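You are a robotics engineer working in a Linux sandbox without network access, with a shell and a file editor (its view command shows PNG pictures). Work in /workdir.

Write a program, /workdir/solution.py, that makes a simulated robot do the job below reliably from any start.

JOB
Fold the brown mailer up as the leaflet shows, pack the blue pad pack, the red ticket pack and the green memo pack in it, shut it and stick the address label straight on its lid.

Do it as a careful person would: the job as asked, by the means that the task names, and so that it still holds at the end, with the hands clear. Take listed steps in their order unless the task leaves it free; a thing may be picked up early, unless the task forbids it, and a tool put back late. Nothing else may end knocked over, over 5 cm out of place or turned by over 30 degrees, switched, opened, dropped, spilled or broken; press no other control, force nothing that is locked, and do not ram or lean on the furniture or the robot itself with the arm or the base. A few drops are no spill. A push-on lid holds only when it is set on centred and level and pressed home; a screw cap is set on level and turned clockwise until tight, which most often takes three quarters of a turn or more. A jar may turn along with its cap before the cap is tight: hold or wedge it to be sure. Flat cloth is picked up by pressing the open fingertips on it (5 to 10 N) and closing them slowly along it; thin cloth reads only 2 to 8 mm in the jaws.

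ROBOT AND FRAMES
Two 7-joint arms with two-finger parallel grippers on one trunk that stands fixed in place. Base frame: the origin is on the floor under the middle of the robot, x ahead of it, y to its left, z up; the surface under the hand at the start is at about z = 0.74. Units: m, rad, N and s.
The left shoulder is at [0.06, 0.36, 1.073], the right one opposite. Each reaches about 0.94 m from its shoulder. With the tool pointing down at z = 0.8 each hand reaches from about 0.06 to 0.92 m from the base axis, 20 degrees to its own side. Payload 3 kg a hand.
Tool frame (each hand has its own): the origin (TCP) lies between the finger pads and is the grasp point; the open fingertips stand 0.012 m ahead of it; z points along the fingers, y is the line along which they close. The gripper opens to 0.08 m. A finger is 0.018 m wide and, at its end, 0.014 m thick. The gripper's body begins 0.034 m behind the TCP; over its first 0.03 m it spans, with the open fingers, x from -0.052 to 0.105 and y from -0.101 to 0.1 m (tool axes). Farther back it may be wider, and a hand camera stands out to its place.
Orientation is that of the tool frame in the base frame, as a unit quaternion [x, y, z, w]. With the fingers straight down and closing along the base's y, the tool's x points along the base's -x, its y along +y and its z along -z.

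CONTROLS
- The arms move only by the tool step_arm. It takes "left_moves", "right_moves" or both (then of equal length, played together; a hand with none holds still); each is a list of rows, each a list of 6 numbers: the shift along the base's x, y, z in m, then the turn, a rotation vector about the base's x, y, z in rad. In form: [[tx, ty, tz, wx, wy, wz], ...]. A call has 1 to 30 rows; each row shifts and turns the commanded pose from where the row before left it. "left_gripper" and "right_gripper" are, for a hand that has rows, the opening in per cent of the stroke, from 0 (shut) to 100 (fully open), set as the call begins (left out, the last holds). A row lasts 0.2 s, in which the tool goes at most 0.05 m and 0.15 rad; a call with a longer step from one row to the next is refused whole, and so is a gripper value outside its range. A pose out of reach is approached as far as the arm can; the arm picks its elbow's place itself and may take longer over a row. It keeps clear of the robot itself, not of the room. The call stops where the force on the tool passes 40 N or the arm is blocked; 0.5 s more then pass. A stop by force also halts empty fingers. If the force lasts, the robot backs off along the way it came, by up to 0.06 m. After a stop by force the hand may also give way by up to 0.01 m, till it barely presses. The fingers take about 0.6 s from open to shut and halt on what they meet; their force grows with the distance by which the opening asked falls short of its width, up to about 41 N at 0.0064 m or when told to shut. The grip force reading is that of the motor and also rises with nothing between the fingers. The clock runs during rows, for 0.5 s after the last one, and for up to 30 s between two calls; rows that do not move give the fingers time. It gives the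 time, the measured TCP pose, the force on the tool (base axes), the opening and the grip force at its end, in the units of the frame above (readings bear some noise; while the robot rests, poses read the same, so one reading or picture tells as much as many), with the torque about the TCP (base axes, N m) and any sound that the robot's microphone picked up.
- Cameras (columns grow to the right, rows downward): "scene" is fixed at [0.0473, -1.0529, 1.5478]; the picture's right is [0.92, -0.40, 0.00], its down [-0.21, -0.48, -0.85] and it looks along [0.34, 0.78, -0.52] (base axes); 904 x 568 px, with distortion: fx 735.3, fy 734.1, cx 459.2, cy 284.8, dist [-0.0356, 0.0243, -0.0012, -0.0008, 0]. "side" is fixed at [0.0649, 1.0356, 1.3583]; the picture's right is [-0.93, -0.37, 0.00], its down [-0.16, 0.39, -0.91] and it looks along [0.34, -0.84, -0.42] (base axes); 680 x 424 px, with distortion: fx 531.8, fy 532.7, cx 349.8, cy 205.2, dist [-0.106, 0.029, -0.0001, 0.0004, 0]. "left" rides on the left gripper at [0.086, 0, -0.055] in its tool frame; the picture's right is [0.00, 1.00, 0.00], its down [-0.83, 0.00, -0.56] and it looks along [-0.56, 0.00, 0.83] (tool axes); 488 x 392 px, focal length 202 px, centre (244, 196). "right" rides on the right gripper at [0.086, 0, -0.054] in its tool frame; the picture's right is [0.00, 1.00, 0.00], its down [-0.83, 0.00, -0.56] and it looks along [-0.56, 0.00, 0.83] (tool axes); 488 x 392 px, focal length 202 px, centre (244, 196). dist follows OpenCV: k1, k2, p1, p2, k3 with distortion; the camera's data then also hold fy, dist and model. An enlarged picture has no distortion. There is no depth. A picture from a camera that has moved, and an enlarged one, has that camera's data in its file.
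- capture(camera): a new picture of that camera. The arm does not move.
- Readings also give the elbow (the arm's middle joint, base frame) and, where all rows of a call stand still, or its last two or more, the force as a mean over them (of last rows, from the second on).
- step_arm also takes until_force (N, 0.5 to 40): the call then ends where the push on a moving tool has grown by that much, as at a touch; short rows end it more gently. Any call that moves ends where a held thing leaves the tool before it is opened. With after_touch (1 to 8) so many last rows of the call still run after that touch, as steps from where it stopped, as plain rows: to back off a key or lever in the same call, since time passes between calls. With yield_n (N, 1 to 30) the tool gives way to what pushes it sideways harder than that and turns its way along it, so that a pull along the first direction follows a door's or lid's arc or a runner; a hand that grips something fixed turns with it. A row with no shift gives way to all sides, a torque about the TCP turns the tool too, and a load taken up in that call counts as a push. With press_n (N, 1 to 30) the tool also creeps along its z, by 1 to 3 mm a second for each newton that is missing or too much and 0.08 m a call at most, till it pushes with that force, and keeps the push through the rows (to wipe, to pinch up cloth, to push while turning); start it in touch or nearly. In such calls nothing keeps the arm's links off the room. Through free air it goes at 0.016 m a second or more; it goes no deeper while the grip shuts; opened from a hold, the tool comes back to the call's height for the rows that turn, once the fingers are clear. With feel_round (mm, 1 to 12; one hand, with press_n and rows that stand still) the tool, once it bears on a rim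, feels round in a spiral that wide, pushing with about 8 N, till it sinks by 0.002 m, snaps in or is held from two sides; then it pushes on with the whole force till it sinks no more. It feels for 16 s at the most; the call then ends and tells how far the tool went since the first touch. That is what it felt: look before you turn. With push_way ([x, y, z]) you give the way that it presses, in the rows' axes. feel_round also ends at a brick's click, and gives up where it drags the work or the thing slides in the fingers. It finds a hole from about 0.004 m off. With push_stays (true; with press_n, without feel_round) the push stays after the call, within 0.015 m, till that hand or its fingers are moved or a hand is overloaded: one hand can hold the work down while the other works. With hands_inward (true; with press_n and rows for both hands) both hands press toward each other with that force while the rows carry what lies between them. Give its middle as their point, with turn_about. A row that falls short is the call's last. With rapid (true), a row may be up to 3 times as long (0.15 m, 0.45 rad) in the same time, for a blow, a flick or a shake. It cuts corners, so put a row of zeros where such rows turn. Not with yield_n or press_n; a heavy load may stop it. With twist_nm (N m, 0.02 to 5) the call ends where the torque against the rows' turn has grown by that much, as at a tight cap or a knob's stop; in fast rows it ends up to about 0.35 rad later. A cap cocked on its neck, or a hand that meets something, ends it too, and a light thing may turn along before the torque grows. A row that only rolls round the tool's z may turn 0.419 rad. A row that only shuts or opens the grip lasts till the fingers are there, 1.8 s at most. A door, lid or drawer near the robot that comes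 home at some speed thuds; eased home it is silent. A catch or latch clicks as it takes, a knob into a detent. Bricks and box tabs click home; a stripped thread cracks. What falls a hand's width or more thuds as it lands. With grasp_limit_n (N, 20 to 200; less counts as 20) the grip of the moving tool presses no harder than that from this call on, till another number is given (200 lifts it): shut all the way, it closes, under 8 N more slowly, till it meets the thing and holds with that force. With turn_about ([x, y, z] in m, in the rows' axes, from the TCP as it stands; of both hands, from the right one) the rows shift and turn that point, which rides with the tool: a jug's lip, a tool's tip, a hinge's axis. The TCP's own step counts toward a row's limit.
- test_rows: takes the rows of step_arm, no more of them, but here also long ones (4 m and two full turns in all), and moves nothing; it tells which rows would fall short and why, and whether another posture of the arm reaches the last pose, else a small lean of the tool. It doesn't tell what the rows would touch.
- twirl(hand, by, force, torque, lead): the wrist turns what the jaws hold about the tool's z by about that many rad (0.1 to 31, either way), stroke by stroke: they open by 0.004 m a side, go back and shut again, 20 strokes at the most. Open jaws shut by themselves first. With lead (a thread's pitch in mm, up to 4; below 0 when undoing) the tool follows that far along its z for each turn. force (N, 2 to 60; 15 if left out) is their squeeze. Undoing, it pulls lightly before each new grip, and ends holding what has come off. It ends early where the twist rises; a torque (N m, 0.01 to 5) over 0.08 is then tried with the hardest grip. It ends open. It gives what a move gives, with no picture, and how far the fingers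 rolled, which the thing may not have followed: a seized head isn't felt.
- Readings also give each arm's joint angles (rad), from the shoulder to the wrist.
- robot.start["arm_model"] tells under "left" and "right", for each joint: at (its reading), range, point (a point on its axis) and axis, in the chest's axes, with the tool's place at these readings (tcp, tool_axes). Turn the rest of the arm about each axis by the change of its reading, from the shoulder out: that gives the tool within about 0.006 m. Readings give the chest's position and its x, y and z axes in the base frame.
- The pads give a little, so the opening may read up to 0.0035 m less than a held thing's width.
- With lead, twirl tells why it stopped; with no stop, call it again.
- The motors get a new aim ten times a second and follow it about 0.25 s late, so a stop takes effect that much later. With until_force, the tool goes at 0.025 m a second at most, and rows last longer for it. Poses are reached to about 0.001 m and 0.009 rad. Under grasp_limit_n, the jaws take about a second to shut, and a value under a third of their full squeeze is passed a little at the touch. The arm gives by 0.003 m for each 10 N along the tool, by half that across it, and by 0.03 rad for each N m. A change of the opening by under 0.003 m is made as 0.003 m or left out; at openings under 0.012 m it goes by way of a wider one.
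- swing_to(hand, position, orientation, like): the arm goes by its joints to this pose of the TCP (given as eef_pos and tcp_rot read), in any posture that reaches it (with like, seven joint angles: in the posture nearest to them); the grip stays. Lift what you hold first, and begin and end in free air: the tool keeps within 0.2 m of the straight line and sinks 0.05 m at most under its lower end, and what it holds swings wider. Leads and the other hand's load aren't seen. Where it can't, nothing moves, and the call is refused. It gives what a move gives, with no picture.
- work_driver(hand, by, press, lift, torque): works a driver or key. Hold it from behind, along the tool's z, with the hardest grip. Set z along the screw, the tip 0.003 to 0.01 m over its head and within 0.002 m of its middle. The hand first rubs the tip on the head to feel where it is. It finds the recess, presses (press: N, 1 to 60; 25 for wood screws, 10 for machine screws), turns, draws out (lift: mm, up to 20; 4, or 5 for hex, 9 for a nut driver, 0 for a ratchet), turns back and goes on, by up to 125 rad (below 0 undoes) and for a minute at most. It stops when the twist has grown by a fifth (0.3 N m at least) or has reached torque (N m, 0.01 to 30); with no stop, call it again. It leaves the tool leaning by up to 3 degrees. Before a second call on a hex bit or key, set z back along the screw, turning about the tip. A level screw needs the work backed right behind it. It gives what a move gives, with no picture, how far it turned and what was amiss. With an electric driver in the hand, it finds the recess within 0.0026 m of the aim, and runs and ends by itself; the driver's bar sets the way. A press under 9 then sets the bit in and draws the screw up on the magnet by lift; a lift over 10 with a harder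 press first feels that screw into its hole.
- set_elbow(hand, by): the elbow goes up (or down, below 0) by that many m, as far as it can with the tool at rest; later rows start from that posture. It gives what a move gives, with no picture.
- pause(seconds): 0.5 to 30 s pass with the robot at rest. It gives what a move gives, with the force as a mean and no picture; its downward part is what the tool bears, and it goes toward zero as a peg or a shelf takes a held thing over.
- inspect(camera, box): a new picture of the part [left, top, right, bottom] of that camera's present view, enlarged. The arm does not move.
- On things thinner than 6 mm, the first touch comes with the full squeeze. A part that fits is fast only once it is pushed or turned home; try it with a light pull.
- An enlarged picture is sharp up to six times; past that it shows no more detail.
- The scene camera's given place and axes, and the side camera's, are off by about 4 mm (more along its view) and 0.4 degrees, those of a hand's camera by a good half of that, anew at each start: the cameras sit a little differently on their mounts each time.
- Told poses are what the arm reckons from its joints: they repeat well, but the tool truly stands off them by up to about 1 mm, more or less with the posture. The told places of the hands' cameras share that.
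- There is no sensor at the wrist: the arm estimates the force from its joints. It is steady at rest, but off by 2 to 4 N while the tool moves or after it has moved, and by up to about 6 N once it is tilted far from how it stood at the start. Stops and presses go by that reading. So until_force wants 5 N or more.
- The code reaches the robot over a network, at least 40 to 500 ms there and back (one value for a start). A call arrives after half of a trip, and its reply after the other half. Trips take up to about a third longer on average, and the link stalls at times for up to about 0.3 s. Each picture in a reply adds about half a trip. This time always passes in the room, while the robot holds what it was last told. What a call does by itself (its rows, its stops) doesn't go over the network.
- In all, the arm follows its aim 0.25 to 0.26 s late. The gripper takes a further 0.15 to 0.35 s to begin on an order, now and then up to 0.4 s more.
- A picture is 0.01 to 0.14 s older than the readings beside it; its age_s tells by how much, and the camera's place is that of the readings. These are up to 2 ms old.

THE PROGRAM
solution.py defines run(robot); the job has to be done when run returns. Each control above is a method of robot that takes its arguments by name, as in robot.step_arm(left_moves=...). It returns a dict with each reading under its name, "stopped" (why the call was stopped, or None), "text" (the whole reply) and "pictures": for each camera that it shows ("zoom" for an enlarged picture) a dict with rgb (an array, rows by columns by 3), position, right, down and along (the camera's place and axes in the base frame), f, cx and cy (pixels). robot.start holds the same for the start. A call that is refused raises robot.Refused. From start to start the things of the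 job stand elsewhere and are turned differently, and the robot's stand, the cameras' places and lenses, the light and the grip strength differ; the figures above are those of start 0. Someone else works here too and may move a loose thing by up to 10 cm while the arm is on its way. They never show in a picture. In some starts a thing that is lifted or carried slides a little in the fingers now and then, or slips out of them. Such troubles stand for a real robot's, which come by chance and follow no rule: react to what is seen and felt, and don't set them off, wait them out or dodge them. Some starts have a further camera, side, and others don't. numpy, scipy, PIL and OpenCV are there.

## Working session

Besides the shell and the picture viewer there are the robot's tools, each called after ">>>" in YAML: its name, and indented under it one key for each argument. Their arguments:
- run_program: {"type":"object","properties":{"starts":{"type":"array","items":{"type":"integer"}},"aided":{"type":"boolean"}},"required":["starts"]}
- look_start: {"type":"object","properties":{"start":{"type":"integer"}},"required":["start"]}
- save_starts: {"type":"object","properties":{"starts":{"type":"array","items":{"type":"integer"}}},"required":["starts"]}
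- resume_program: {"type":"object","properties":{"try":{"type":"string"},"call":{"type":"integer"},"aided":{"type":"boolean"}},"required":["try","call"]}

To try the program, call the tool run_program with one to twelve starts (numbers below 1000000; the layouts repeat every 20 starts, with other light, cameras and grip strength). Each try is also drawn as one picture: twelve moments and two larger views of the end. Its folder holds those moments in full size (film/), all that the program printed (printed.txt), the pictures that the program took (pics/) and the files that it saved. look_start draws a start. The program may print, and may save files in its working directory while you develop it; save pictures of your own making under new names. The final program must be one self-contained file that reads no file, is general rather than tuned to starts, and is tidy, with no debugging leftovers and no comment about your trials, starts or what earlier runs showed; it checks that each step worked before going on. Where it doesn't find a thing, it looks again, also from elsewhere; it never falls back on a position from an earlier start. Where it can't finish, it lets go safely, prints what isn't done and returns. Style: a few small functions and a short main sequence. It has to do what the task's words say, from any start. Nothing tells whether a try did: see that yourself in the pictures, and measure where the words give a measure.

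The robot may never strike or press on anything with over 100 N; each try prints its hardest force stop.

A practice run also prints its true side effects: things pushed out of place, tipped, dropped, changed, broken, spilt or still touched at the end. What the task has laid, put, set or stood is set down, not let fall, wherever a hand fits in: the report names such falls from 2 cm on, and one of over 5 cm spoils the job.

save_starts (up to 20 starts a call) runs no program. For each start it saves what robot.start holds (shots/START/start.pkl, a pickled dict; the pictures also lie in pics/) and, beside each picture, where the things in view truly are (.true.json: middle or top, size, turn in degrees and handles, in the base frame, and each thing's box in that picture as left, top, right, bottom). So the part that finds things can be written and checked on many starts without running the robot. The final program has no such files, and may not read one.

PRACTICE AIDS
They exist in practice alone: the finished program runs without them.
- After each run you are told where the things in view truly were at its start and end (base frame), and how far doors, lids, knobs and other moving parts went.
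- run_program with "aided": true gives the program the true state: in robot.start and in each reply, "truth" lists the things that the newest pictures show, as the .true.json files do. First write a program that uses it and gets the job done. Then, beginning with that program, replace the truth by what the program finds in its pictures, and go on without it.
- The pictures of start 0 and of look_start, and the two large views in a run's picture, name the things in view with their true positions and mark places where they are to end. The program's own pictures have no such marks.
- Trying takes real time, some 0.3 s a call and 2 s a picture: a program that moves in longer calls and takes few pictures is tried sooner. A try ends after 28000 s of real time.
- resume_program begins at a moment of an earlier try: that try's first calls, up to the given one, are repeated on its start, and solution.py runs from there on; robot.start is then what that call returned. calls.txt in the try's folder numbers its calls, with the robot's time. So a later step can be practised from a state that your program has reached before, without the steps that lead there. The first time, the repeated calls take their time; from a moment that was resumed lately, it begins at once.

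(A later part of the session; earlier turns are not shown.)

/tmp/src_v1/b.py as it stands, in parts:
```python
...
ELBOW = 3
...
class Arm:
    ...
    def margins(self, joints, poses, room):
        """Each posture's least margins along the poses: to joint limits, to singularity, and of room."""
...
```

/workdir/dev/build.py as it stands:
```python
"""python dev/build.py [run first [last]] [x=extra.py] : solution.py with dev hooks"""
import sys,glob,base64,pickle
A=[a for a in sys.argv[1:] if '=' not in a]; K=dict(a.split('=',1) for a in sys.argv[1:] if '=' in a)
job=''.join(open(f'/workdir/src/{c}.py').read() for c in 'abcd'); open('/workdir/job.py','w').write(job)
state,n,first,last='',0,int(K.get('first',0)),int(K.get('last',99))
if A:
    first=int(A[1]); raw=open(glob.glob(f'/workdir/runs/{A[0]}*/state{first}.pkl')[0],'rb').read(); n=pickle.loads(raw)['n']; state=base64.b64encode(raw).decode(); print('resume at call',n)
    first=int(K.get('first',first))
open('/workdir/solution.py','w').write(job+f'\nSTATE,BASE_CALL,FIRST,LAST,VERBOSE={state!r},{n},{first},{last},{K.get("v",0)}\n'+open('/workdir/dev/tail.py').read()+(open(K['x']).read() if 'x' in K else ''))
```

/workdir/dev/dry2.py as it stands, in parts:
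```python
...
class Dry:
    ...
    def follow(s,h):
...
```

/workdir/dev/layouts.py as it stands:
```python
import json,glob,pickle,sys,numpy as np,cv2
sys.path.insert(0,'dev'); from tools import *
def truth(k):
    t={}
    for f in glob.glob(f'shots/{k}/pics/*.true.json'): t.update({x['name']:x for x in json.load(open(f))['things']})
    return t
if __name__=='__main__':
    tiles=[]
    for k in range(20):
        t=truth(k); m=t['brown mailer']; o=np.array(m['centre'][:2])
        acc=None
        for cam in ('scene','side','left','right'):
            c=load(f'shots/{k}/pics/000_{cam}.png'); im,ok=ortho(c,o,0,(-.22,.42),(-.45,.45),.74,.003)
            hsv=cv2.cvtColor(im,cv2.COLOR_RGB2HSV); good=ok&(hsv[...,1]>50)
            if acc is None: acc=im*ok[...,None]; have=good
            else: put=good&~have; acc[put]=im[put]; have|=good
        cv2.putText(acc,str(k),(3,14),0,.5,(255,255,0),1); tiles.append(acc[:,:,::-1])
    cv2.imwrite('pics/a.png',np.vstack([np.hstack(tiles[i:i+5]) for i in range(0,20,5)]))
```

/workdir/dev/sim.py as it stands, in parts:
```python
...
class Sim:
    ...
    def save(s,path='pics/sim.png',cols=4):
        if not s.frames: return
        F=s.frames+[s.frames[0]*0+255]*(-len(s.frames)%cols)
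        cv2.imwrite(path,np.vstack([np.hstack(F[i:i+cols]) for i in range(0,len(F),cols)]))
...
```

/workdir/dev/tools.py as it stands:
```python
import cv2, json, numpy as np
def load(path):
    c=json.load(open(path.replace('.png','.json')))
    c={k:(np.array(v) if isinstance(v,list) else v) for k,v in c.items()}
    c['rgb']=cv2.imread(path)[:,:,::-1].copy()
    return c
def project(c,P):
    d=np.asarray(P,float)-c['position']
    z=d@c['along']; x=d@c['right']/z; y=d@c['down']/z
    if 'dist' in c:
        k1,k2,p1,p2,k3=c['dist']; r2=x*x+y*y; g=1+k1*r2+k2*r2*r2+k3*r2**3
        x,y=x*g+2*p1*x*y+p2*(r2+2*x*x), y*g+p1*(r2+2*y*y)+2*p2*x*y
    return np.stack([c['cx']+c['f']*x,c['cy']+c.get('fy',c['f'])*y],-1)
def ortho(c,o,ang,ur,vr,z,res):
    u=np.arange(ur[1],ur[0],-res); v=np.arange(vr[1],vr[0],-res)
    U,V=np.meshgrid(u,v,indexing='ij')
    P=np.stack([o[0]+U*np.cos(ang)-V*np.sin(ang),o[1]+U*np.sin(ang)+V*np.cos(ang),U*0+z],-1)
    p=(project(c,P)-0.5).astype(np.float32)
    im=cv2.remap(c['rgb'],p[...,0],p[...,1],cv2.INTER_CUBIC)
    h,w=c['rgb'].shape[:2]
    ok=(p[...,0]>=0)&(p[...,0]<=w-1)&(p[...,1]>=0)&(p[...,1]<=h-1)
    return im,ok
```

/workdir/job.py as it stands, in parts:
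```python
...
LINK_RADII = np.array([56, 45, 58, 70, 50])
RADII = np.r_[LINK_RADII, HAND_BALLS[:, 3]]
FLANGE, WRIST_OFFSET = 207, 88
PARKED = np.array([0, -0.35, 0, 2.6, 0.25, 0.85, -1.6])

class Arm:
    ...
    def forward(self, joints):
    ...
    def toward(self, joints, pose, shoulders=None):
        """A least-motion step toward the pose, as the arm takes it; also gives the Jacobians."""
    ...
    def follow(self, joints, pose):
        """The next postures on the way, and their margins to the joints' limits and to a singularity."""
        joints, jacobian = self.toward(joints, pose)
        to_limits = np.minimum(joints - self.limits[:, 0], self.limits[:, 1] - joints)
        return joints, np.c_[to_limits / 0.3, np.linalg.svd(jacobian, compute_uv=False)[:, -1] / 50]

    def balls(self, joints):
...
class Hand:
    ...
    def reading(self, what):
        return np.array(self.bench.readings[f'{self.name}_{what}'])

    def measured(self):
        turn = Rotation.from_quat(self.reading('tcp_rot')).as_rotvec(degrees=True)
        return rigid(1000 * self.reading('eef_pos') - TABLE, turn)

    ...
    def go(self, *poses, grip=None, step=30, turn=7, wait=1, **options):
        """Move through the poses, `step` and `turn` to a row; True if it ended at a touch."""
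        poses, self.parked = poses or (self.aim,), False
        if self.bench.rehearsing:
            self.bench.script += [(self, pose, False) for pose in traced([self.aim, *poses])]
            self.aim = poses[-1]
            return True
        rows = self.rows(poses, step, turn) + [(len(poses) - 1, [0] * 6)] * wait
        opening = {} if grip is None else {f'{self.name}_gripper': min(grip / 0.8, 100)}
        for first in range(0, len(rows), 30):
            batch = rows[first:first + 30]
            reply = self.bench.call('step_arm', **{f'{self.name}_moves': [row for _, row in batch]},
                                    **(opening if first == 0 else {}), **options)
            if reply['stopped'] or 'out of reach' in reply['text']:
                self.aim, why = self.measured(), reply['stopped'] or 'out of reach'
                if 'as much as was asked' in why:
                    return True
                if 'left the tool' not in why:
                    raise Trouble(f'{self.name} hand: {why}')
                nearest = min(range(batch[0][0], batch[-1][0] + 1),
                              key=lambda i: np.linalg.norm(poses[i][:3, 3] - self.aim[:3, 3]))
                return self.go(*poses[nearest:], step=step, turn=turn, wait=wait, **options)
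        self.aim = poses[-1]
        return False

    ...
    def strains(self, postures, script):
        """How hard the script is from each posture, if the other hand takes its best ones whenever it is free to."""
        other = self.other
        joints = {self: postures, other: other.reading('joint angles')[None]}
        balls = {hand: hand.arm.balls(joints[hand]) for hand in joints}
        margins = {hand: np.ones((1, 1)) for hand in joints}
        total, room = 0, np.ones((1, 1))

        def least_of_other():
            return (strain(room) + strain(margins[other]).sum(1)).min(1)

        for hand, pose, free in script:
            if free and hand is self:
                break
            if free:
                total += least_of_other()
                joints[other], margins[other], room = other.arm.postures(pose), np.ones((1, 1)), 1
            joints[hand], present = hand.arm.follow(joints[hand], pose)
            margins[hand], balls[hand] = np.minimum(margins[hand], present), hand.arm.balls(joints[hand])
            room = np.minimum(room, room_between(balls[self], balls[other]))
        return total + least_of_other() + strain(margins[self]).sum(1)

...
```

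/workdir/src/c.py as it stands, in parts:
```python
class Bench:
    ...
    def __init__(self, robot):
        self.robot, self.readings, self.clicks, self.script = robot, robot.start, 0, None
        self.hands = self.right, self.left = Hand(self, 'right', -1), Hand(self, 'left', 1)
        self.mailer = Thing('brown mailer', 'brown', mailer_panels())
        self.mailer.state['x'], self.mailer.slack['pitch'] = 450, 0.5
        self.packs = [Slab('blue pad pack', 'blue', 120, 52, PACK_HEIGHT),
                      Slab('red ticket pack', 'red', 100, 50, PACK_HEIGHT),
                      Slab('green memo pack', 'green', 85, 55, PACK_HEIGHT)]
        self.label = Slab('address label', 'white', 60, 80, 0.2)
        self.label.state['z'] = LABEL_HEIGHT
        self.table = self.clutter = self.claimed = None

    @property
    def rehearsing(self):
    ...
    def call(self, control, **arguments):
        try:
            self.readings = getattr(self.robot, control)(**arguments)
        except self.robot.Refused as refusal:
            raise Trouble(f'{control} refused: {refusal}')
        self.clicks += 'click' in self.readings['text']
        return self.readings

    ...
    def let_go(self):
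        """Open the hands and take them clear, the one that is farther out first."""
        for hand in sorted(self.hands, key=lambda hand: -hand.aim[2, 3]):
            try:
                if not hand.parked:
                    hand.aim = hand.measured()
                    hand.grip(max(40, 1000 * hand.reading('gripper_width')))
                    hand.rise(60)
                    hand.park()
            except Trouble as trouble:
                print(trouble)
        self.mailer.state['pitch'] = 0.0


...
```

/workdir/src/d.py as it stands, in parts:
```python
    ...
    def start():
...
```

```bash
cd /workdir; ls runs/065_start18/film; cat > dev/e.py <<'EOF'
def SETUP(bench):
    print(bench.robot.start['text'][:1500])
    for h in bench.hands: print(h.name, np.round(h.reading('joint angles'),2).tolist(), h.measured()[:3,3], h.arm.forward(h.reading('joint angles')[None])[2][0].round().tolist())
EOF
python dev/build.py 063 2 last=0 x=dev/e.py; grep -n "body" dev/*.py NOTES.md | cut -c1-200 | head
```

```text
00_0s.png
01_24s.png
02_46s.png
03_57s.png
04_77s.png
05_89s.png
06_111s.png
07_128s.png
08_153s.png
09_175s.png
10_207s.png
11_224s.png
resume at call 56
dev/arms.py:33:                'body':(np.r_[L(T(0,-78,-57),T(0,78,-57)),L(T(0,-78,-78),T(0,78,-78))],.026),'cam':(L(T(92,0,-64),T(92,0,-64),1),.017)}
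dev/kin.py:41:NAMES='bulge fore fore elbow wrist l7 l7 l7'.split()+['body']*8+['cam','box']
dev/lib.py:51:                assert lowest(p,M)>0.004 or s.free,('body low',h,tag,lowest(p,M))
dev/sim.py:25:HAND={'body':[(sx*a,sy*b,c) for sx in(-1,1) for sy in(-1,1) for a,b,c in((15,96,-34),(20,101,-42),(29,103,-100))],
dev/sim.py:41:            return f'<body name="{n}" pos="{pos}">{j}{geoms}'+''.join(panel(c) for c in PAN if PAN[c][0]==n)+'</body>'
dev/sim.py:47:            hands+=f'<body name="{h}" pos="0 {y} 1.03" quat="0 0 1 0" gravcomp="1"><joint name="{h}" type="free"/><inertial pos="0 0 0" mass="2" diaginertia=".02 .02 .02"/>'
dev/sim.py:51:                hands+=f'<body name="{h}{c}" gravcomp="1"><joint name="{h}{c}" type="slide" axis="0 {sg} 0" range="0 .04" damping="150" armature="1"/><inertial pos="0 0 0" mass=".03" dia
dev/sim.py:53:                hands+=''.join(f'<geom name="{h}.{k}{c}" type="mesh" mesh="{k}{sg}" priority="1" friction="{mu}"/>' for k in FING)+'</body>'
dev/sim.py:54:            hands+='</body>'
dev/sim.py:59:        if packs: blank+=''.join(f'<body pos="0 0 {T+.0112+.0162*i}"><joint type="free"/><geom name="pack{i}" type="box" size="{w/2000} {l/2000} .008" mass="{packs}" friction=".5"/></bod
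```

>>> resume_program:
  try: "065_start18"
  call: 85

```text
start 18: the program ran to its end; ended at 178 s after 0 calls; force stops 0; side effects: mailer is still touched; mailer front is still touched; picture: runs/066_start18/film.png
truly, at the start (base frame, m): brown mailer middle [0.395, -0.028, 0.741], turned -95.0 degrees; blue pad pack middle [0.601, 0.227, 0.748], turned -161.0 degrees; brown mailer inside top [0.399, -0.029, 0.743], turned -95.0 degrees; red ticket pack middle [0.578, 0.139, 0.748], turned 178.0 degrees; green memo pack middle [0.365, 0.236, 0.748], turned -151.0 degrees; address label middle [0.562, -0.269, 0.816], turned -122.0 degrees; label feeder middle [0.606, -0.298, 0.777], turned -122.0 degrees; brown mailer right lid wing middle [0.558, -0.14, 0.741], turned to 0.0 degrees (shut 90.0, open 0.0); brown mailer right back ear middle [0.472, -0.138, 0.741], turned to 0.0 degrees (shut 90.0, open 0.0); brown mailer tuck flap middle [0.648, -0.049, 0.741], turned to -0.0 degrees (shut 90.0, open 0.0); brown mailer lid middle [0.567, -0.043, 0.741], turned to -0.0 degrees (shut 90.0, open 0.0); brown mailer left inner wall middle [0.411, 0.167, 0.741], turned to -0.0 degrees (shut 90.0, open 0.0); brown mailer back wall middle [0.482, -0.036, 0.741], turned to -0.0 degrees (shut 90.0, open 0.0); brown mailer left wall top middle [0.408, 0.129, 0.741], turned to -0.0 degrees (shut 90.0, open 0.0); brown mailer right wall top middle [0.382, -0.186, 0.741], turned to -0.0 degrees (shut 90.0, open 0.0); brown mailer right outer wall middle [0.385, -0.147, 0.741], turned to -0.0 degrees (shut 90.0, open 0.0)
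truly, at the end (base frame, m): brown mailer middle [0.408, -0.03, 0.742], turned -94.0 degrees; blue pad pack middle [0.72, 0.278, 0.748], turned -180.0 degrees; brown mailer inside top [0.412, -0.031, 0.743], turned -94.0 degrees; red ticket pack middle [0.568, 0.295, 0.748], turned 180.0 degrees; green memo pack middle [0.359, 0.264, 0.748], turned -113.0 degrees; address label middle [0.562, -0.269, 0.816], turned -122.0 degrees; brown mailer back wall middle [0.495, -0.037, 0.741], turned to 0.0 degrees (shut 90.0, open 0.0); brown mailer front wall middle [0.361, -0.027, 0.776], turned to 98.3 degrees (shut 90.0, open 0.0); brown mailer right front ear middle [0.353, -0.129, 0.775], turned to 0.0 degrees (shut 90.0, open 0.0); brown mailer left back ear middle [0.501, 0.065, 0.742], turned to 0.1 degrees (shut 90.0, open 0.0); brown mailer left outer wall middle [0.417, 0.088, 0.742], turned to 0.5 degrees (shut 90.0, open 0.0); brown mailer right outer wall middle [0.398, -0.149, 0.742], turned to 0.5 degrees (shut 90.0, open 0.0); brown mailer right back ear middle [0.485, -0.139, 0.742], turned to 0.0 degrees (shut 90.0, open 0.0); brown mailer left front ear middle [0.369, 0.076, 0.775], turned to 0.0 degrees (shut 90.0, open 0.0); brown mailer lid middle [0.58, -0.044, 0.742], turned to 0.0 degrees (shut 90.0, open 0.0); brown mailer right wall top middle [0.395, -0.188, 0.742], turned to 0.0 degrees (shut 90.0, open 0.0)
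truly, parts that move: brown mailer right lid wing turns from 90 (shut) to 0 (open) degrees: 0 at the start, 0 to 0 on the way, 0 at the end; brown mailer right back ear turns from 90 (shut) to 0 (open) degrees: 0 at the start, 0 to 0 on the way, 0 at the end; brown mailer tuck flap turns from 90 (shut) to 0 (open) degrees: -0 at the start, -0 to -0 on the way, -0 at the end; brown mailer lid turns from 90 (shut) to 0 (open) degrees: -0 at the start, -0 to -0 on the way, 0 at the end; brown mailer left inner wall turns from 90 (shut) to 0 (open) degrees: -0 at the start, -0 to -0 on the way, -0 at the end; brown mailer back wall turns from 90 (shut) to 0 (open) degrees: -0 at the start, -0 to 4.8 on the way, 0 at the end; brown mailer left wall top turns from 90 (shut) to 0 (open) degrees: -0 at the start, -0 to -0 on the way, -0 at the end; brown mailer right wall top turns from 90 (shut) to 0 (open) degrees: -0 at the start, -0 to -0 on the way, 0 at the end
time_s: 177.6
left_eef_pos: [0.4544, -0.0201, 0.7575]
left_tcp_rot: [0.037, 0.952, 0.011, -0.305]
left_force: [-1.0, 1.1, 27.4]
left_still pressing with: 28
left_ft_torque: [0.4, 0.05, 0.05]
left_gripper_width: 0.0716
left_grasp_force: 0.1
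left_joint angles: [0.23, 0.864, 0.482, 1.747, -0.038, 1.134, 0.607]
left_elbow: [0.3311, 0.2571, 1.2231]
right_eef_pos: [0.3476, -0.0616, 0.8064]
right_tcp_rot: [0.038, 0.983, -0.006, 0.177]
right_force: [-3.5, -0.8, 1.1]
right_ft_torque: [0.05, 0.0, -0.09]
right_gripper_width: 0.0
right_grasp_force: 18.0
right_joint angles: [-0.443, -1.709, 1.871, 2.63, 1.855, 1.196, 0.129]
right_elbow: [-0.1858, -0.1561, 1.0048]
right hand out of reach, approached as far as the arm can: row 6 (row 6: the arm would meet the robot's body; short by 0.004 m and 0.0 rad)
right joints allow a turn about the tool's z of: [0.0, -3.665]
chest position: [-0.0005, 0.0001, 1.0731]
chest axes: [[1.0, 0.0, 0.0005], [0.0, 1.0, -0.0001], [-0.0005, 0.0001, 1.0]]
right [-0.44, -1.71, 1.87, 2.63, 1.86, 1.2, 0.13] [347.6 -61.6  66.4] [[60.0, -360.0, 333.0], [60.0, -360.0, 333.0], [-223.0, -226.0, 290.0], [-186.0, -156.0, 265.0], [194.0, -61.0, 230.0], [194.0, -61.0, 230.0], [313.0, -59.0, 160.0]]
left [0.23, 0.86, 0.48, 1.75, -0.04, 1.13, 0.61] [454.4 -20.1  17.5] [[60.0, 360.0, 333.0], [60.0, 360.0, 333.0], [294.0, 305.0, 538.0], [331.0, 257.0, 483.0], [520.0, 26.0, 227.0], [520.0, 26.0, 227.0], [513.0, -24.0, 98.0]]
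END #56 178s cpu 0
```

```bash
cd /workdir; cat dev/dryall.py; sed -n 1,200p dev/dry2.py; python - <<'EOF'
from PIL import Image
a=Image.open('/workdir/start0/pics/000_side.png').convert('RGB'); b=Image.open('/workdir/start0/pics/000_scene.png').convert('RGB').resize((675,424))
c=Image.new('RGB',(1355,424)); c.paste(a,(0,0)); c.paste(b,(680,0)); c.save('/workdir/pics/a.png')
EOF
```

```text
from dry2 import *
from tools import load
import os
def maps(k):
    f=f'/tmp/map{k}.pkl'
    if not os.path.exists(f):
        V_=[]
        for c in('scene','side','left','right'):
            p=load(f'/workdir/shots/{k}/pics/000_{c}.png')
            if 'dist' in p: p['rgb']=cv2.undistort(p['rgb'],np.array([[p['f'],0,p['cx']],[0,p['f'],p['cy']],[0,0,1]]),p['dist'])
            V_.append(View(p,table_colour(p['rgb']),np.zeros(6)))
        pickle.dump(bare_table(V_),open(f,'wb'))
    return pickle.load(open(f,'rb'))
def setup(k):
    os.chdir('/workdir'); t=truth(k); b=Bench(Dry(k))
    for th in(b.mailer,*b.packs,b.label):
        x=t.get(th.name); w=x['yaw']+90*(th in(b.mailer,b.label)); th.state.update(x=x['centre'][0]*1000,y=x['centre'][1]*1000,yaw=(w+90)%180-90)
    bare=maps(k); cols=[c.argmax() for c in bare.T[70:200] if c.any()]; e=int(np.percentile(cols,25))
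    b.table=footprint([GRID[bare]]); b.table[:e]=False; b.table[e:e+60,40:int(np.argwhere(bare)[:,1].max())]=True
    m=b.mailer.state; b.clutter=(GRID[...,0]>m['x']+320)&shrunk(b.table,5)&~bare&(abs(GRID[...,1]-m['y']-30)<170); b.clutter=grown(shrunk(b.clutter,5),5)
    for h in b.hands: h.look_down()
    for h in b.hands: h.park()
    return b,100+5*e
def one(k):
    b,edge=setup(k); r=b.robot; out=[f'== {k}']; info={}
    orig=job.lack
    for name,stage in STAGES[1:]:
        was=[p.place for p in b.packs]; r.reset(); stage(b); o=''
        if name=='make room': o=''.join(f' {p.colour[0]}>{p.place[0]:.0f},{p.place[1]:.0f}' for p,w in zip(b.packs,was) if any(p.place!=w)); b.cost=0
        if r.lim[0]<.05: o+=f' LIM{r.lim[0]}:{r.lim[2]}'
        if r.sv[0]<15: o+=f' SV{r.sv[0]}:{r.sv[1]}'
        if r.gap[0]<15: o+=f' GAP{r.gap[0]}:{r.gap[1]}'
        if r.err>1: o+=f' ERR{r.err:.0f}'
        p=b.mailer.place
        if o or getattr(b,'cost',0)>9 or 'back' in name or 'side' in name: out.append(f'{name.split()[-2][:2]+name.split()[-1][:2]}({p[0]:.0f},{p[1]:.0f},{p[2]:.0f})'+(f'c{b.cost:.0f}' if getattr(b,'cost',0)>9 else '')+o)
        b.cost=0
    return out[0]+f' t={r.t:.0f} '+' '.join(out[1:])
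if __name__=='__main__':
    src=open('/workdir/job.py').read().replace("        best = places[","        self.cost=cost.min()\n        best = places[")
    exec(src,job.__dict__); globals().update({k:v for k,v in vars(job).items() if k[0]!='_'}); import dry2; dry2.Bench=job.Bench; dry2.Hand=job.Hand; believe()
    from multiprocessing import Pool
    with Pool(2) as P:
        for o in P.imap(one,eval(sys.argv[1])): print(o,flush=True)
"""Kinematics-only robot for job.py; vision is replaced by belief."""
import sys,pickle,time,numpy as np
sys.path[:0]=['/workdir','/workdir/dev']
import job; from job import *
from layouts import truth
np.set_printoptions(precision=2,suppress=True,linewidth=200)
class Refused(Exception): pass
class Dry:
    Refused=Refused
    def __init__(s,k=18):
        s.start=pickle.load(open(f'/workdir/shots/{k}/start.pkl','rb')); s.t=0
        s.arm={h:Arm(s.start['arm_model'][h],np.array(s.start['chest position']),g) for h,g in(('left',1),('right',-1))}
        s.q={h:np.array([s.start[h+'_joint angles']]) for h in s.arm}; s.cmd={}
        for h,a in s.arm.items():
            x,R,_,_=a.forward(s.q[h]); s.cmd[h]=rigid(x[0]); s.cmd[h][:3,:3]=Rotation.from_matrix(R[0]).as_matrix()
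        s.start.update(s.reply()); s.reset()
    def reset(s): s.lim=(9,''); s.sv=(999,''); s.gap=(999,''); s.err=0; s.swings=0
    def reply(s,stopped=None):
        r={'stopped':stopped,'text':'click','time_s':s.t}
        for h in s.arm:
            r[h+'_eef_pos']=(s.cmd[h][:3,3]+TABLE)/1000; r[h+'_tcp_rot']=Rotation.from_matrix(s.cmd[h][:3,:3]).as_quat(); r[h+'_joint angles']=s.q[h][0]; r[h+'_gripper_width']=.005
        return r
    def follow(s,h):
        a=s.arm[h]
        for _ in range(8):
            q,J=a.toward(s.q[h],s.cmd[h]); q=np.clip(q,a.limits[:,0],a.limits[:,1]); d=np.abs(q-s.q[h]).max(); s.q[h]=q
            if d<.02: break
        else: s.err=max(s.err,np.linalg.norm(a.forward(q)[0]-s.cmd[h][:3,3]))
        m=np.minimum(q-a.limits[:,0],a.limits[:,1]-q)[0]; w=s.where()
        s.lim=min(s.lim,(float(round(m.min(),2)),int(s.t),f'{h[0]}{m.argmin()+1} {w}')); s.sv=min(s.sv,(round(np.linalg.svd(J[0],compute_uv=False)[-1]),f'{h[0]} {w}'))
        A,B=[s.arm[x].balls(s.q[x])[0] for x in s.arm]; G=np.linalg.norm(A[:,None]-B,axis=2)-RADII[:,None]-RADII
        s.gap=min(s.gap,(round(min(G[:5].min(),G[:,:5].min())),f'{h[0]} {w}'))
    def where(s):
        f=sys._getframe(3)
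        while f.f_code.co_name in('go','travel','call','touch','rise','approach','grip','press','take_posture'): f=f.f_back
        return f.f_code.co_name
    def step_arm(s,left_moves=None,right_moves=None,until_force=None,**kw):
        h,rows=('left',left_moves) if left_moves else ('right',right_moves); s.t+=.2*len(rows)+.8
        for r in rows:
            assert np.linalg.norm(r[:3])<=.05 and np.linalg.norm(r[3:])<=.15
            if any(r): s.cmd[h]=moved(s.cmd[h],np.array(r[:3])*1000,np.degrees(r[3:])); s.follow(h)
        if until_force and until_force<10: s.cmd[h]=rigid(8*H)@s.cmd[h]; return s.reply('as much as was asked')
        return s.reply()
    def swing_to(s,hand,position,orientation,like):
        s.q[hand]=np.array([like]); s.follow(hand); s.t+=6; s.swings+=1; return s.reply()
def believe():
    def locate(self,*things):
        for t in things: t.fresh=[]
        return True
    Bench.locate=locate; Hand.holds=lambda *a:True; Hand.view=lambda s:None; job.showing=lambda *a:1
def bench_at(x,y,yaw,k=18):
    b=Bench(Dry(k)); b.mailer.state.update(x=x,y=y,yaw=yaw)
    for h in b.hands: h.park()
    return b
```

View /workdir/pics/a.png

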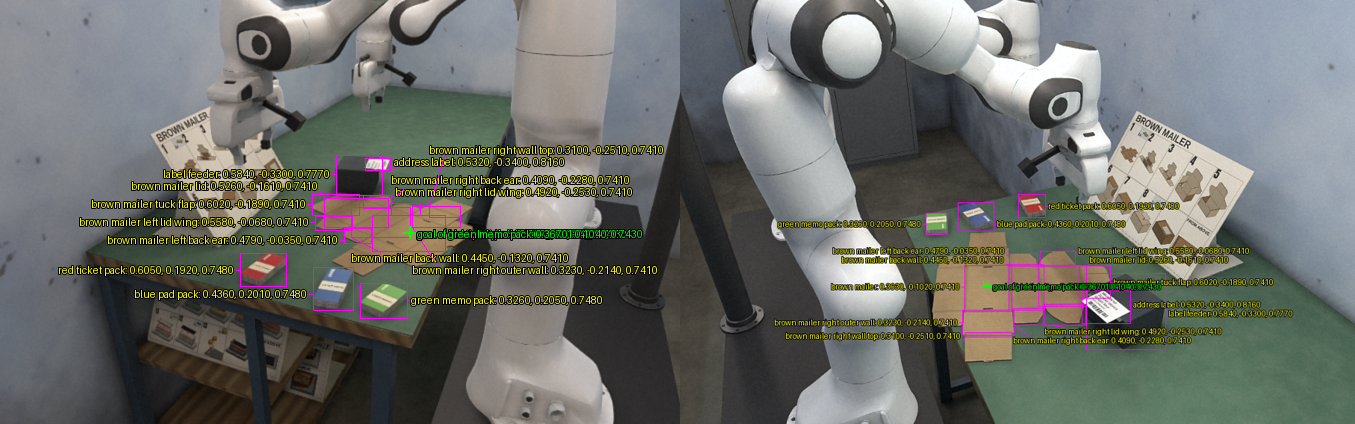

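```bash
cd /workdir; python - <<'EOF'
import sys; sys.path.insert(0,'dev'); from sub import sub
sub('b',"PARKED = np","MAST = np.array([-230, 0])\nPARKED = np")
sub('b','''        """The next postures on the way, and their margins to the joints' limits and to a singularity."""
        joints, jacobian = self.toward(joints, pose)
        to_limits = np.minimum(joints - self.limits[:, 0], self.limits[:, 1] - joints)
        return joints, np.c_[to_limits / 0.3, np.linalg.svd(jacobian, compute_uv=False)[:, -1] / 50]
''','''        """The next postures on the way and their balls, with their margins.

        The margins are those to the joints' limits, to a singularity and to the robot's mast.
        """
        joints, jacobian = self.toward(joints, pose)
        balls = self.balls(joints)
        to_limits = np.minimum(joints - self.limits[:, 0], self.limits[:, 1] - joints)
        to_singularity = np.linalg.svd(jacobian, compute_uv=False)[:, -1]
        to_mast = np.linalg.norm(balls[:, ELBOW, :2] - MAST, axis=1) - 190
        return joints, balls, np.c_[to_limits / 0.3, to_singularity / 50, to_mast / 60]
''')
sub('b',"RADII = np.r_[LINK","ELBOW = 3\nRADII = np.r_[LINK")
sub('b','''            joints[hand], present = hand.arm.follow(joints[hand], pose)
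            margins[hand], balls[hand] = np.minimum(margins[hand], present), hand.arm.balls(joints[hand])
''','''            joints[hand], balls[hand], present = hand.arm.follow(joints[hand], pose)
            margins[hand] = np.minimum(margins[hand], present)
''')
sub('b',"""        rows = self.rows(poses, step, turn) + [""","""        self.bench.last_moved = self
        rows = self.rows(poses, step, turn) + [""")
sub('c',"        self.table = self.clutter = self.claimed = None\n","        self.table = self.clutter = self.claimed = None\n        self.last_moved = self.right\n")
sub('c','''        """Open the hands and take them clear, the one that is farther out first."""
        for hand in sorted(self.hands, key=lambda hand: -hand.aim[2, 3]):
            try:
                if not hand.parked:
                    hand.aim = hand.measured()
''','''        """Open the hands and take them clear, the working one first; one that is hemmed in tries again."""
        for attempt, hand in enumerate(2 * [self.last_moved, self.last_moved.other]):
            try:
                if not hand.parked:
                    if attempt > 1:
                        self.call('set_elbow', hand=hand.name, by=0.1)
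                    hand.aim = hand.measured()
''')
sub('/workdir/dev/dry2.py',"s.err=0; s.swings=0","s.err=0; s.swings=0; s.mast=999; s.low=999")
sub('/workdir/dev/dry2.py',"        s.gap=min(s.gap,","        for X in(A,B): s.mast=min(s.mast,np.hypot(X[3,0]+230,X[3,1])); s.low=min(s.low,X[3,2])\n        s.gap=min(s.gap,")
sub('/workdir/dev/dryall.py',"        if r.err>1:","        if r.mast<225: o+=f' MAST{r.mast:.0f}'\n        if r.low<250: o+=f' LOW{r.low:.0f}'\n        if r.err>1:")
EOF
python dev/build.py 063 2; export OMP_NUM_THREADS=1 OPENBLAS_NUM_THREADS=1; cd dev; (python dryall.py "range(20)" > /tmp/dry.txt 2>&1 &) 
```

```text
resume at call 56
```

>>> resume_program:
  try: "063_start18"
  call: 56
  aided: true

```text
start 18: the program ran to its end; ended at 1076 s after 404 calls; force stops 0; side effects: blue pad pack was let fall 3 cm into its place; picture: runs/067_start18/film.png
truly, at the start (base frame, m): brown mailer middle [0.395, -0.028, 0.741], turned -95.0 degrees; blue pad pack middle [0.601, 0.227, 0.748], turned -161.0 degrees; brown mailer inside top [0.399, -0.029, 0.743], turned -95.0 degrees; red ticket pack middle [0.578, 0.139, 0.748], turned 178.0 degrees; green memo pack middle [0.365, 0.236, 0.748], turned -151.0 degrees; address label middle [0.562, -0.269, 0.816], turned -122.0 degrees; label feeder middle [0.606, -0.298, 0.777], turned -122.0 degrees; brown mailer right lid wing middle [0.558, -0.14, 0.741], turned to 0.0 degrees (shut 90.0, open 0.0); brown mailer right back ear middle [0.472, -0.138, 0.741], turned to 0.0 degrees (shut 90.0, open 0.0); brown mailer tuck flap middle [0.648, -0.049, 0.741], turned to -0.0 degrees (shut 90.0, open 0.0); brown mailer lid middle [0.567, -0.043, 0.741], turned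 to -0.0 degrees (shut 90.0, open 0.0); brown mailer left inner wall middle [0.411, 0.167, 0.741], turned to -0.0 degrees (shut 90.0, open 0.0); brown mailer back wall middle [0.482, -0.036, 0.741], turned to -0.0 degrees (shut 90.0, open 0.0); brown mailer left wall top middle [0.408, 0.129, 0.741], turned to -0.0 degrees (shut 90.0, open 0.0); brown mailer right wall top middle [0.382, -0.186, 0.741], turned to -0.0 degrees (shut 90.0, open 0.0); brown mailer right outer wall middle [0.385, -0.147, 0.741], turned to -0.0 degrees (shut 90.0, open 0.0)
truly, at the end (base frame, m): brown mailer middle [0.496, -0.019, 0.741], turned -90.0 degrees; blue pad pack middle [0.497, -0.019, 0.751], turned -91.0 degrees; brown mailer inside top [0.5, -0.019, 0.743], turned -90.0 degrees; red ticket pack middle [0.497, -0.02, 0.767], turned -90.0 degrees; green memo pack middle [0.497, -0.021, 0.783], turned -91.0 degrees; address label middle [0.562, -0.269, 0.816], turned -122.0 degrees; label feeder middle [0.606, -0.298, 0.777], turned -122.0 degrees; brown mailer right wall top middle [0.496, -0.099, 0.813], turned to 88.9 degrees (shut 90.0, open 0.0); brown mailer left wall top middle [0.496, 0.061, 0.813], turned to 86.2 degrees (shut 90.0, open 0.0); brown mailer right outer wall middle [0.496, -0.102, 0.777], turned to 89.6 degrees (shut 90.0, open 0.0); brown mailer left outer wall middle [0.496, 0.065, 0.777], turned to 89.6 degrees (shut 90.0, open 0.0); brown mailer right front ear middle [0.467, -0.099, 0.776], turned to 89.7 degrees (shut 90.0, open 0.0); brown mailer left front ear middle [0.467, 0.061, 0.776], turned to 89.5 degrees (shut 90.0, open 0.0); brown mailer left lid wing middle [0.499, 0.052, 0.785], turned to 92.2 degrees (shut 90.0, open 0.0); brown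 mailer right lid wing middle [0.498, -0.088, 0.785], turned to 95.9 degrees (shut 90.0, open 0.0); brown mailer right inner wall middle [0.496, -0.095, 0.778], turned to 90.6 degrees (shut 90.0, open 0.0)
truly, parts that move: brown mailer right lid wing turns from 90 (shut) to 0 (open) degrees: 0 at the start, -12.2 to 171.8 on the way, 95.9 at the end; brown mailer right back ear turns from 90 (shut) to 0 (open) degrees: 0 at the start, -22 to 165.4 on the way, 89.8 at the end; brown mailer tuck flap turns from 90 (shut) to 0 (open) degrees: -0 at the start, -0 to 114.3 on the way, 88.9 at the end; brown mailer lid turns from 90 (shut) to 0 (open) degrees: -0 at the start, -102.5 to 90.7 on the way, 90.7 at the end; brown mailer left inner wall turns from 90 (shut) to 0 (open) degrees: -0 at the start, -0 to 110.7 on the way, 93.2 at the end; brown mailer back wall turns from 90 (shut) to 0 (open) degrees: -0 at the start, -0 to 145.9 on the way, 90.8 at the end; brown mailer left wall top turns from 90 (shut) to 0 (open) degrees: -0 at the start, -0 to 93.2 on the way, 86.2 at the end; brown mailer right wall top turns from 90 (shut) to 0 (open) degrees: -0 at the start, -0.4 to 99.1 on the way, 88.9 at the end
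0.1] lwing=98/92 rtop=84/89 rinner=96/90
 #407 950s pin_rim brown [496.8 -19.   -0.3] q0.89 s0.95 err[-0.2  0.  -0.3] lwing=98/92 rwing=102/96 rtop=84/89 rinner=96/90
 #412 958s work brown [497.1 -18.8  -0.3] q0.89 s0.75 err[ 0.1  0.2 -0.3] rwing=100/96 rtop=84/89 rinner=96/90
 #419 980s crease brown [496.6 -18.5   0.1] q0.86 s0.68 err[-0.4  0.5  0.1] lid=31/30 lwing=96/92 rwing=100/96 rtop=84/89 rinner=96/90
 #428 1003s crease brown [496.8 -18.5  -0.1] q0.94 s0.95 err[-0.2  0.5 -0.1] lid=91/91 rwing=100/96 rtop=84/89 rinner=96/90
== 10 stick the label on #430 1009s cpu 29
 #432 1009s stick_label brown [496.6 -18.7  -0.1] q1.00 s0.98 err[ 0.6  0.3 -0.1] lwing=96/92 rwing=100/96 rtop=84/89 rinner=96/91
 #434 1009s drag_to brown [496.6 -18.7  -0.1] q1.00 s0.98 err[ 0.6  0.3 -0.1] lwing=96/92 rwing=100/96 rtop=84/89
 #434 1009s drag_to blue NOT FOUND [497.7 -20.   89.3] q0.00 s0.00 err[ 0.7 -1.   0.3]
 #434 1009s drag_to red NOT FOUND [497.7 -19.8  89.4] q0.00 s0.00 err[ 0.7  0.2 -0.6]
 #434 1009s drag_to green NOT FOUND [497.1 -19.5  89.7] q0.00 s0.00 err[0.1 1.5 0.7]
 #440 1030s drag_to blue NOT FOUND [497.7 -20.   89.3] q0.00 s0.00 err[ 0.7 -1.   0.3]
stick the label on: cannot find the blue pad pack
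 #442 1030s stick_label brown [496.2 -18.5   0. ] q1.00 s0.98 err[0.2 0.5 0. ] lwing=96/92 rwing=100/96 rtop=84/89
 #444 1030s drag_to brown [496.3 -18.4  -0. ] q1.00 s0.98 err[ 0.3  0.6 -0. ] lwing=96/92 rwing=100/96 rtop=84/89
 #444 1030s drag_to blue NOT FOUND [497.7 -20.   89.3] q0.13 s0.00 err[ 0.7 -1.   0.3]
 #444 1030s drag_to red NOT FOUND [497.7 -19.8  89.4] q0.00 s0.00 err[ 0.7  0.2 -0.6]
 #444 1030s drag_to green NOT FOUND [497.1 -19.5  89.7] q0.00 s0.00 err[0.1 1.5 0.7]
 #450 1053s drag_to blue NOT FOUND [497.7 -20.   89.3] q0.00 s0.00 err[ 0.7 -1.   0.3]
stick the label on: cannot find the blue pad pack
 #452 1053s stick_label brown [496.1 -18.4   0. ] q1.00 s0.98 err[0.1 0.6 0. ] lwing=96/92 rwing=100/96 rtop=84/89 rinner=96/91
 #454 1053s drag_to brown [496.1 -18.5   0. ] q1.00 s1.00 err[0.1 0.5 0. ] lwing=96/92 rwing=100/96 rtop=84/89 rinner=96/91
 #454 1053s drag_to blue NOT FOUND [497.7 -20.   89.3] q0.17 s0.00 err[ 0.7 -1.   0.3]
 #454 1053s drag_to red NOT FOUND [497.7 -19.8  89.4] q0.00 s0.00 err[ 0.7  0.2 -0.6]
 #454 1053s drag_to green NOT FOUND [497.1 -19.5  89.7] q0.00 s0.00 err[0.1 1.5 0.7]
 #460 1076s drag_to blue NOT FOUND [497.7 -20.   89.3] q0.00 s0.00 err[ 0.7 -1.   0.3]
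stick the label on: cannot find the blue pad pack
NOT DONE
```

```bash
cd /workdir; cut -c1-170 runs/067_start18/printed.txt | head -75; cat /tmp/dry.txt
```

```text
== 2 raise the front wall #56 122s cpu 0
 #58 122s drag_to brown [395.6 -28.9  -4.7] q0.98 s0.98 err[0.6 0.1 0.3] 
  place [405.6 -28.9  -4.7]
 #62 130s drag brown [395.5 -30.2  -4.6] q0.89 s0.82 err[ 0.5 -1.2  0.4] 
 #69 142s drag brown [403.2 -29.8  -4.8] q0.99 s1.00 err[0.2 0.2 0.2] 
  place [405.2 -29.8  -4.8]
 #72 148s pin brown [403.5 -30.3  -4.9] q0.81 s0.86 err[ 0.5 -0.3  0.1] 
 #78 157s work brown [403.7 -31.3  -4.9] q0.85 s0.86 err[ 0.7 -1.3  0.1] 
 #91 197s crease brown [407.3 -32.6  -4.7] q0.78 s0.86 err[ 0.3 -1.6  0.3] front=83/83
== 3 raise the back wall #93 205s cpu 3
 #95 205s while_held brown [404.9 -30.8  -4.5] q0.98 s0.98 err[-0.1  0.2  0.5] 
  place [402. -32.   0.]
 #99 213s hold_front brown [404.6 -30.8  -4.7] q0.98 s0.96 err[-0.4  0.2  0.3] 
 #106 224s action brown [402.1 -31.9  -0.5] q0.98 s0.93 err[ 0.1  0.1 -0.5] 
 #110 232s pin brown [402.9 -31.9  -0.9] q0.91 s0.48 err[ 0.9  0.1 -0.9] 
 #124 266s pin brown [402.  -33.9  -2.5] q0.71 s0.64 err[ 4.   2.1 -0.5] tilt3 back=37/32
 #134 301s work brown [396.1 -36.4  -1.8] q0.96 s0.84 err[-0.9 -0.4  0.2] back=79/79
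 #143 336s crease brown [394.4 -36.4  -1.3] q0.92 s0.61 err[-0.6 -0.4 -0.3] back=85/86 rbe=0/-9
== 4 close the left side #145 342s cpu 8
 #147 342s while_held brown [394.9 -36.2  -1.1] q0.91 s0.73 err[-0.1  0.8 -0.1] lbe=0/-9 rbe=0/-9
  place [498.  -20.   -7.5]
 #151 352s hold_front brown [394.8 -35.9  -1.2] q0.84 s0.55 err[-0.2  1.1 -0.2] lbe=0/-9 rbe=0/-9
 #158 366s action brown [498.  -20.5  -7.8] q0.90 s0.86 err[-0.  -0.5  0.2] rbe=0/-9
 #169 399s crease brown [497.7 -21.1  -7.8] q1.00 s0.88 err[-0.3 -0.1  0.2] lbe=89 rbe=0/-8
 #176 422s crease brown [497.4 -21.3  -7.8] q0.99 s0.84 err[-0.6 -0.3  0.2] lfe=98/89 rbe=0/-8
   #202 lock_side  ['heard: click']
== 5 close the right side #209 510s cpu 12
 #211 510s while_held brown [497.8 -22.3  -7.9] q0.96 s0.95 err[-0.2 -0.3  0.1] rbe=0/-8
  place [486.  88. -15.]
 #215 519s hold_front brown [497.5 -20.8  -7.8] q0.93 s0.64 err[-0.5  1.2  0.2] linner=96/92 rbe=0/-8
 #222 533s action brown [484.8  88.3 -14.8] q0.98 s0.64 err[-1.2  0.3  0.2] linner=96/92
 #234 572s crease brown [485.5  88.6 -14.8] q0.99 s0.64 err[-1.5  0.6  0.2] linner=96/92 rbe=86/97
 #242 598s crease brown [485.8  88.5 -14.7] q0.99 s0.64 err[-1.2  0.5  0.3] linner=96/92 rfe=85/91 rbe=87/97
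   #267 lock_side  ['heard: click']
== 6 fold the right wing #271 669s cpu 16
 #273 669s while_held brown [490.3  87.8 -14.2] q0.98 s0.80 err[-0.7 -0.2  0.8] rtop=84/90 rinner=96/90
  place [522.  -8.  15.]
 #277 680s hold_side brown [493.   88.5 -14.3] q0.97 s0.61 err[2.  0.5 0.7] lid=-7/-1 linner=96/92 rtop=84/90
 #283 692s action brown [520.1 -10.1  15. ] q0.95 s0.75 err[ 0.1 -0.1 -0. ] 
 #292 717s crease brown [519.9 -10.4  15.2] q0.95 s0.73 err[-0.1 -0.4  0.2] rwing=97/96 rtop=84/90
== 7 fold the left wing and the tuck #295 727s cpu 18
 #297 727s while_held brown [520.   -9.3  15. ] q1.00 s0.80 err[0.  0.7 0. ] rtop=84/90
  place [510.   40.   -7.5]
 #301 736s hold_side brown [520.7  -9.4  15.1] q0.95 s0.68 err[0.7 0.6 0.1] rtop=84/90 rinner=96/90
 #307 745s action brown [507.   42.7  -7. ] q0.97 s0.77 err[0.  0.7 0. ] rtop=84/90 rinner=96/90
 #315 768s crease brown [507.5  42.9  -6.8] q0.97 s0.79 err[-0.5  0.9  0.2] lwing=97/93 rtop=84/90 rinner=96/90
 #325 794s crease brown [507.5  42.6  -7.1] q0.96 s0.70 err[-0.5  1.6 -0.1] lid=-57/-56 tuck=60/60 lwing=98/93 rtop=84/90 rinner=96/91
== 8 put the packs in #328 803s cpu 21
 #330 803s while_held brown [508.   41.5  -7.3] q1.00 s0.75 err[-0.   0.5 -0.3] lwing=98/93 rtop=84/89 rinner=96/90
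  place [498. -20.   0.]
 #334 810s hold_front brown [507.9  42.6  -7. ] q1.00 s0.61 err[-0.1  1.6  0. ] lwing=97/93 rtop=84/89 rinner=96/90
 #341 822s action brown [497.2 -19.    0.2] q1.00 s0.64 err[0.2 1.  0.2] lwing=97/92 rinner=96/90
 #347 834s pin_rim brown [497.5 -20.2  -0.4] q0.86 s0.93 err[ 0.5 -0.2 -0.4] lwing=97/92 rtop=84/89 rinner=96/90
 #352 841s put_in brown [497.7 -20.   -0.7] q0.88 s0.73 err[ 0.7  0.  -0.7] rtop=84/89 rinner=96/90
 #356 850s fetch blue [720.5 282.7   0. ] q1.00 s0.71 err[0.5 4.7 0. ]
 #371 878s put_in brown [497.7 -19.8  -0.6] q0.90 s0.73 err[ 0.7  0.2 -0.6] lwing=97/92 rtop=84/89 rinner=96/90
 #374 885s fetch red [569.5 298.6  -0.2] q1.00 s0.71 err[ 1.5  3.6 -0.2]
 #386 910s put_in brown [497.1 -19.5  -0.3] q0.89 s0.73 err[ 0.1 -0.5 -0.3] lwing=97/92 rtop=84/89 rinner=96/90
== 9 shut the lid #402 945s cpu 27
 #404 945s shut_lid brown [497.  -19.   -0.1] q1.00 s0.73 err[ 0.   0.  -0.1] lwing=98/92 rtop=84/89 rinner=96/90
 #407 950s pin_rim brown [496.8 -19.   -0.3] q0.89 s0.95 err[-0.2  0.  -0.3] lwing=98/92 rwing=102/96 rtop=84/89 rinner=96/90
 #412 958s work brown [497.1 -18.8  -0.3] q0.89 s0.75 err[ 0.1  0.2 -0.3] rwing=100/96 rtop=84/89 rinner=96/90
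 #419 980s crease brown [496.6 -18.5   0.1] q0.86 s0.68 err[-0.4  0.5  0.1] lid=31/30 lwing=96/92 rwing=100/96 rtop=84/89 rinner=96/90
 #428 1003s crease brown [496.8 -18.5  -0.1] q0.94 s0.95 err[-0.2  0.5 -0.1] lid=91/91 rwing=100/96 rtop=84/89 rinner=96/90
== 10 stick the label on #430 1009s cpu 29
 #432 1009s stick_label brown [496.6 -18.7  -0.1] q1.00 s0.98 err[ 0.6  0.3 -0.1] lwing=96/92 rwing=100/96 rtop=84/89 rinner=96/91
 #434 1009s drag_to brown [496.6 -18.7  -0.1] q1.00 s0.98 err[ 0.6  0.3 -0.1] lwing=96/92 rwing=100/96 rtop=84/89
 #434 1009s drag_to blue NOT FOUND [497.7 -20.   89.3] q0.00 s0.00 err[ 0.7 -1.   0.3]
 #434 1009s drag_to red NOT FOUND [497.7 -19.8  89.4] q0.00 s0.00 err[ 0.7  0.2 -0.6]
 #434 1009s drag_to green NOT FOUND [497.1 -19.5  89.7] q0.00 s0.00 err[0.1 1.5 0.7]
 #440 1030s drag_to blue NOT FOUND [497.7 -20.   89.3] q0.00 s0.00 err[ 0.7 -1.   0.3]
stick the label on: cannot find the blue pad pack
 #442 1030s stick_label brown [496.2 -18.5   0. ] q1.00 s0.98 err[0.2 0.5 0. ] lwing=96/92 rwing=100/96 rtop=84/89
 #444 1030s drag_to brown [496.3 -18.4  -0. ] q1.00 s0.98 err[ 0.3  0.6 -0. ] lwing=96/92 rwing=100/96 rtop=84/89
 #444 1030s drag_to blue NOT FOUND [497.7 -20.   89.3] q0.13 s0.00 err[ 0.7 -1.   0.3]
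== 0 t=1094 maro(363,-102,-20) b>495,325 r>720,235 g>630,295 MAST220 frwa(349,28,-20) MAST219 bawa(462,40,8) MAST214 lesi(522,-20,0) risi(522,76,-15)
== 1 t=1146 maro(408,-11,2) b>675,370 r>735,280 g>540,415 bawa(462,148,0) lesi(510,88,0) risi(486,184,-15)
== 2 t=1128 maro(443,19,-19) b>660,280 r>510,325 g>720,175 bawa(462,28,8) lesi(522,-20,0) risi(522,76,-8)
== 3 t=1043 bawa(402,4,-8) lesi(438,-20,0) GAP8:l lock_side risi(498,136,-8) riwi(522,-8,15) MAST216
== 4 t=1036 bawa(450,-8,8) lesi(510,-56,8) risi(510,88,-15)
== 5 t=1072 maro(409,103,-4) g>465,400 bawa(438,112,-8) lesi(474,-20,-15) risi(474,136,-22)
== 6 t=1043 frwa(340,38,-12) MAST224 bawa(402,-8,15) lesi(486,-20,-8) risi(474,52,-22)
== 7 t=1113 maro(492,-128,-1) b>735,220 r>735,160 g>600,235 bawa(450,16,8) lesi(498,-80,0) risi(522,76,-8)
== 8 t=1182 maro(367,-53,-16) b>735,310 r>585,325 g>345,295 bawa(426,124,-8) MAST214 lesi(522,4,0) risi(486,100,-15) pain(474,16,-8) LIM0.03:l4 fetch
== 9 t=1125 maro(481,87,-33) r>735,220 g>540,385 frwa(427,67,-33) GAP8:r park bawa(450,112,-8) lesi(522,-20,0) risi(522,64,-15)
== 10 t=1123 maro(527,-8,-15) b>735,295 r>600,295 g>735,235 bawa(462,88,0) lesi(522,-20,0) risi(510,88,-8)
== 11 t=1097 maro(502,-29,-18) b>630,325 r>735,250 g>465,355 bawa(474,64,8) SV14:r park lesi(522,-20,0) risi(522,64,-8) riwi(510,-56,8) MAST219 thtu(510,40,-8) MAST218
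== 12 t=1117 maro(448,-84,14) b>675,295 r>720,220 g>510,295 bawa(474,16,15) lesi(522,-20,0) risi(522,64,-8)
== 13 t=1118 maro(482,-123,0) b>735,235 r>585,265 g>720,175 bawa(462,28,8) lesi(498,-44,-8) risi(510,76,-8)
== 14 t=1103 maro(396,57,15) r>660,265 g>465,370 frwa(386,27,15) MAST212 bawa(438,76,-8) lesi(486,-8,-8) risi(474,100,-22)
== 15 t=1079 maro(445,-61,21) r>540,295 g>420,295 bawa(474,16,15) lesi(522,-20,0) risi(522,64,-8)
== 16 t=1078 maro(479,109,-28) r>525,400 bawa(426,52,-8) lesi(486,-8,-15) risi(474,76,-30)
== 17 t=1153 maro(378,-78,13) b>735,250 r>585,310 g>450,295 bawa(462,52,30) lesi(534,4,0) risi(522,100,-15)
== 18 t=1107 maro(395,-28,-5) b>720,280 r>570,295 g>450,295 bawa(426,4,0) lesi(498,-20,-8) risi(486,88,-15) riwi(522,-8,15) MAST221
== 19 t=1106 maro(503,141,-16) b>720,295 bawa(438,28,0) lesi(498,-20,0) risi(474,100,-15)
```

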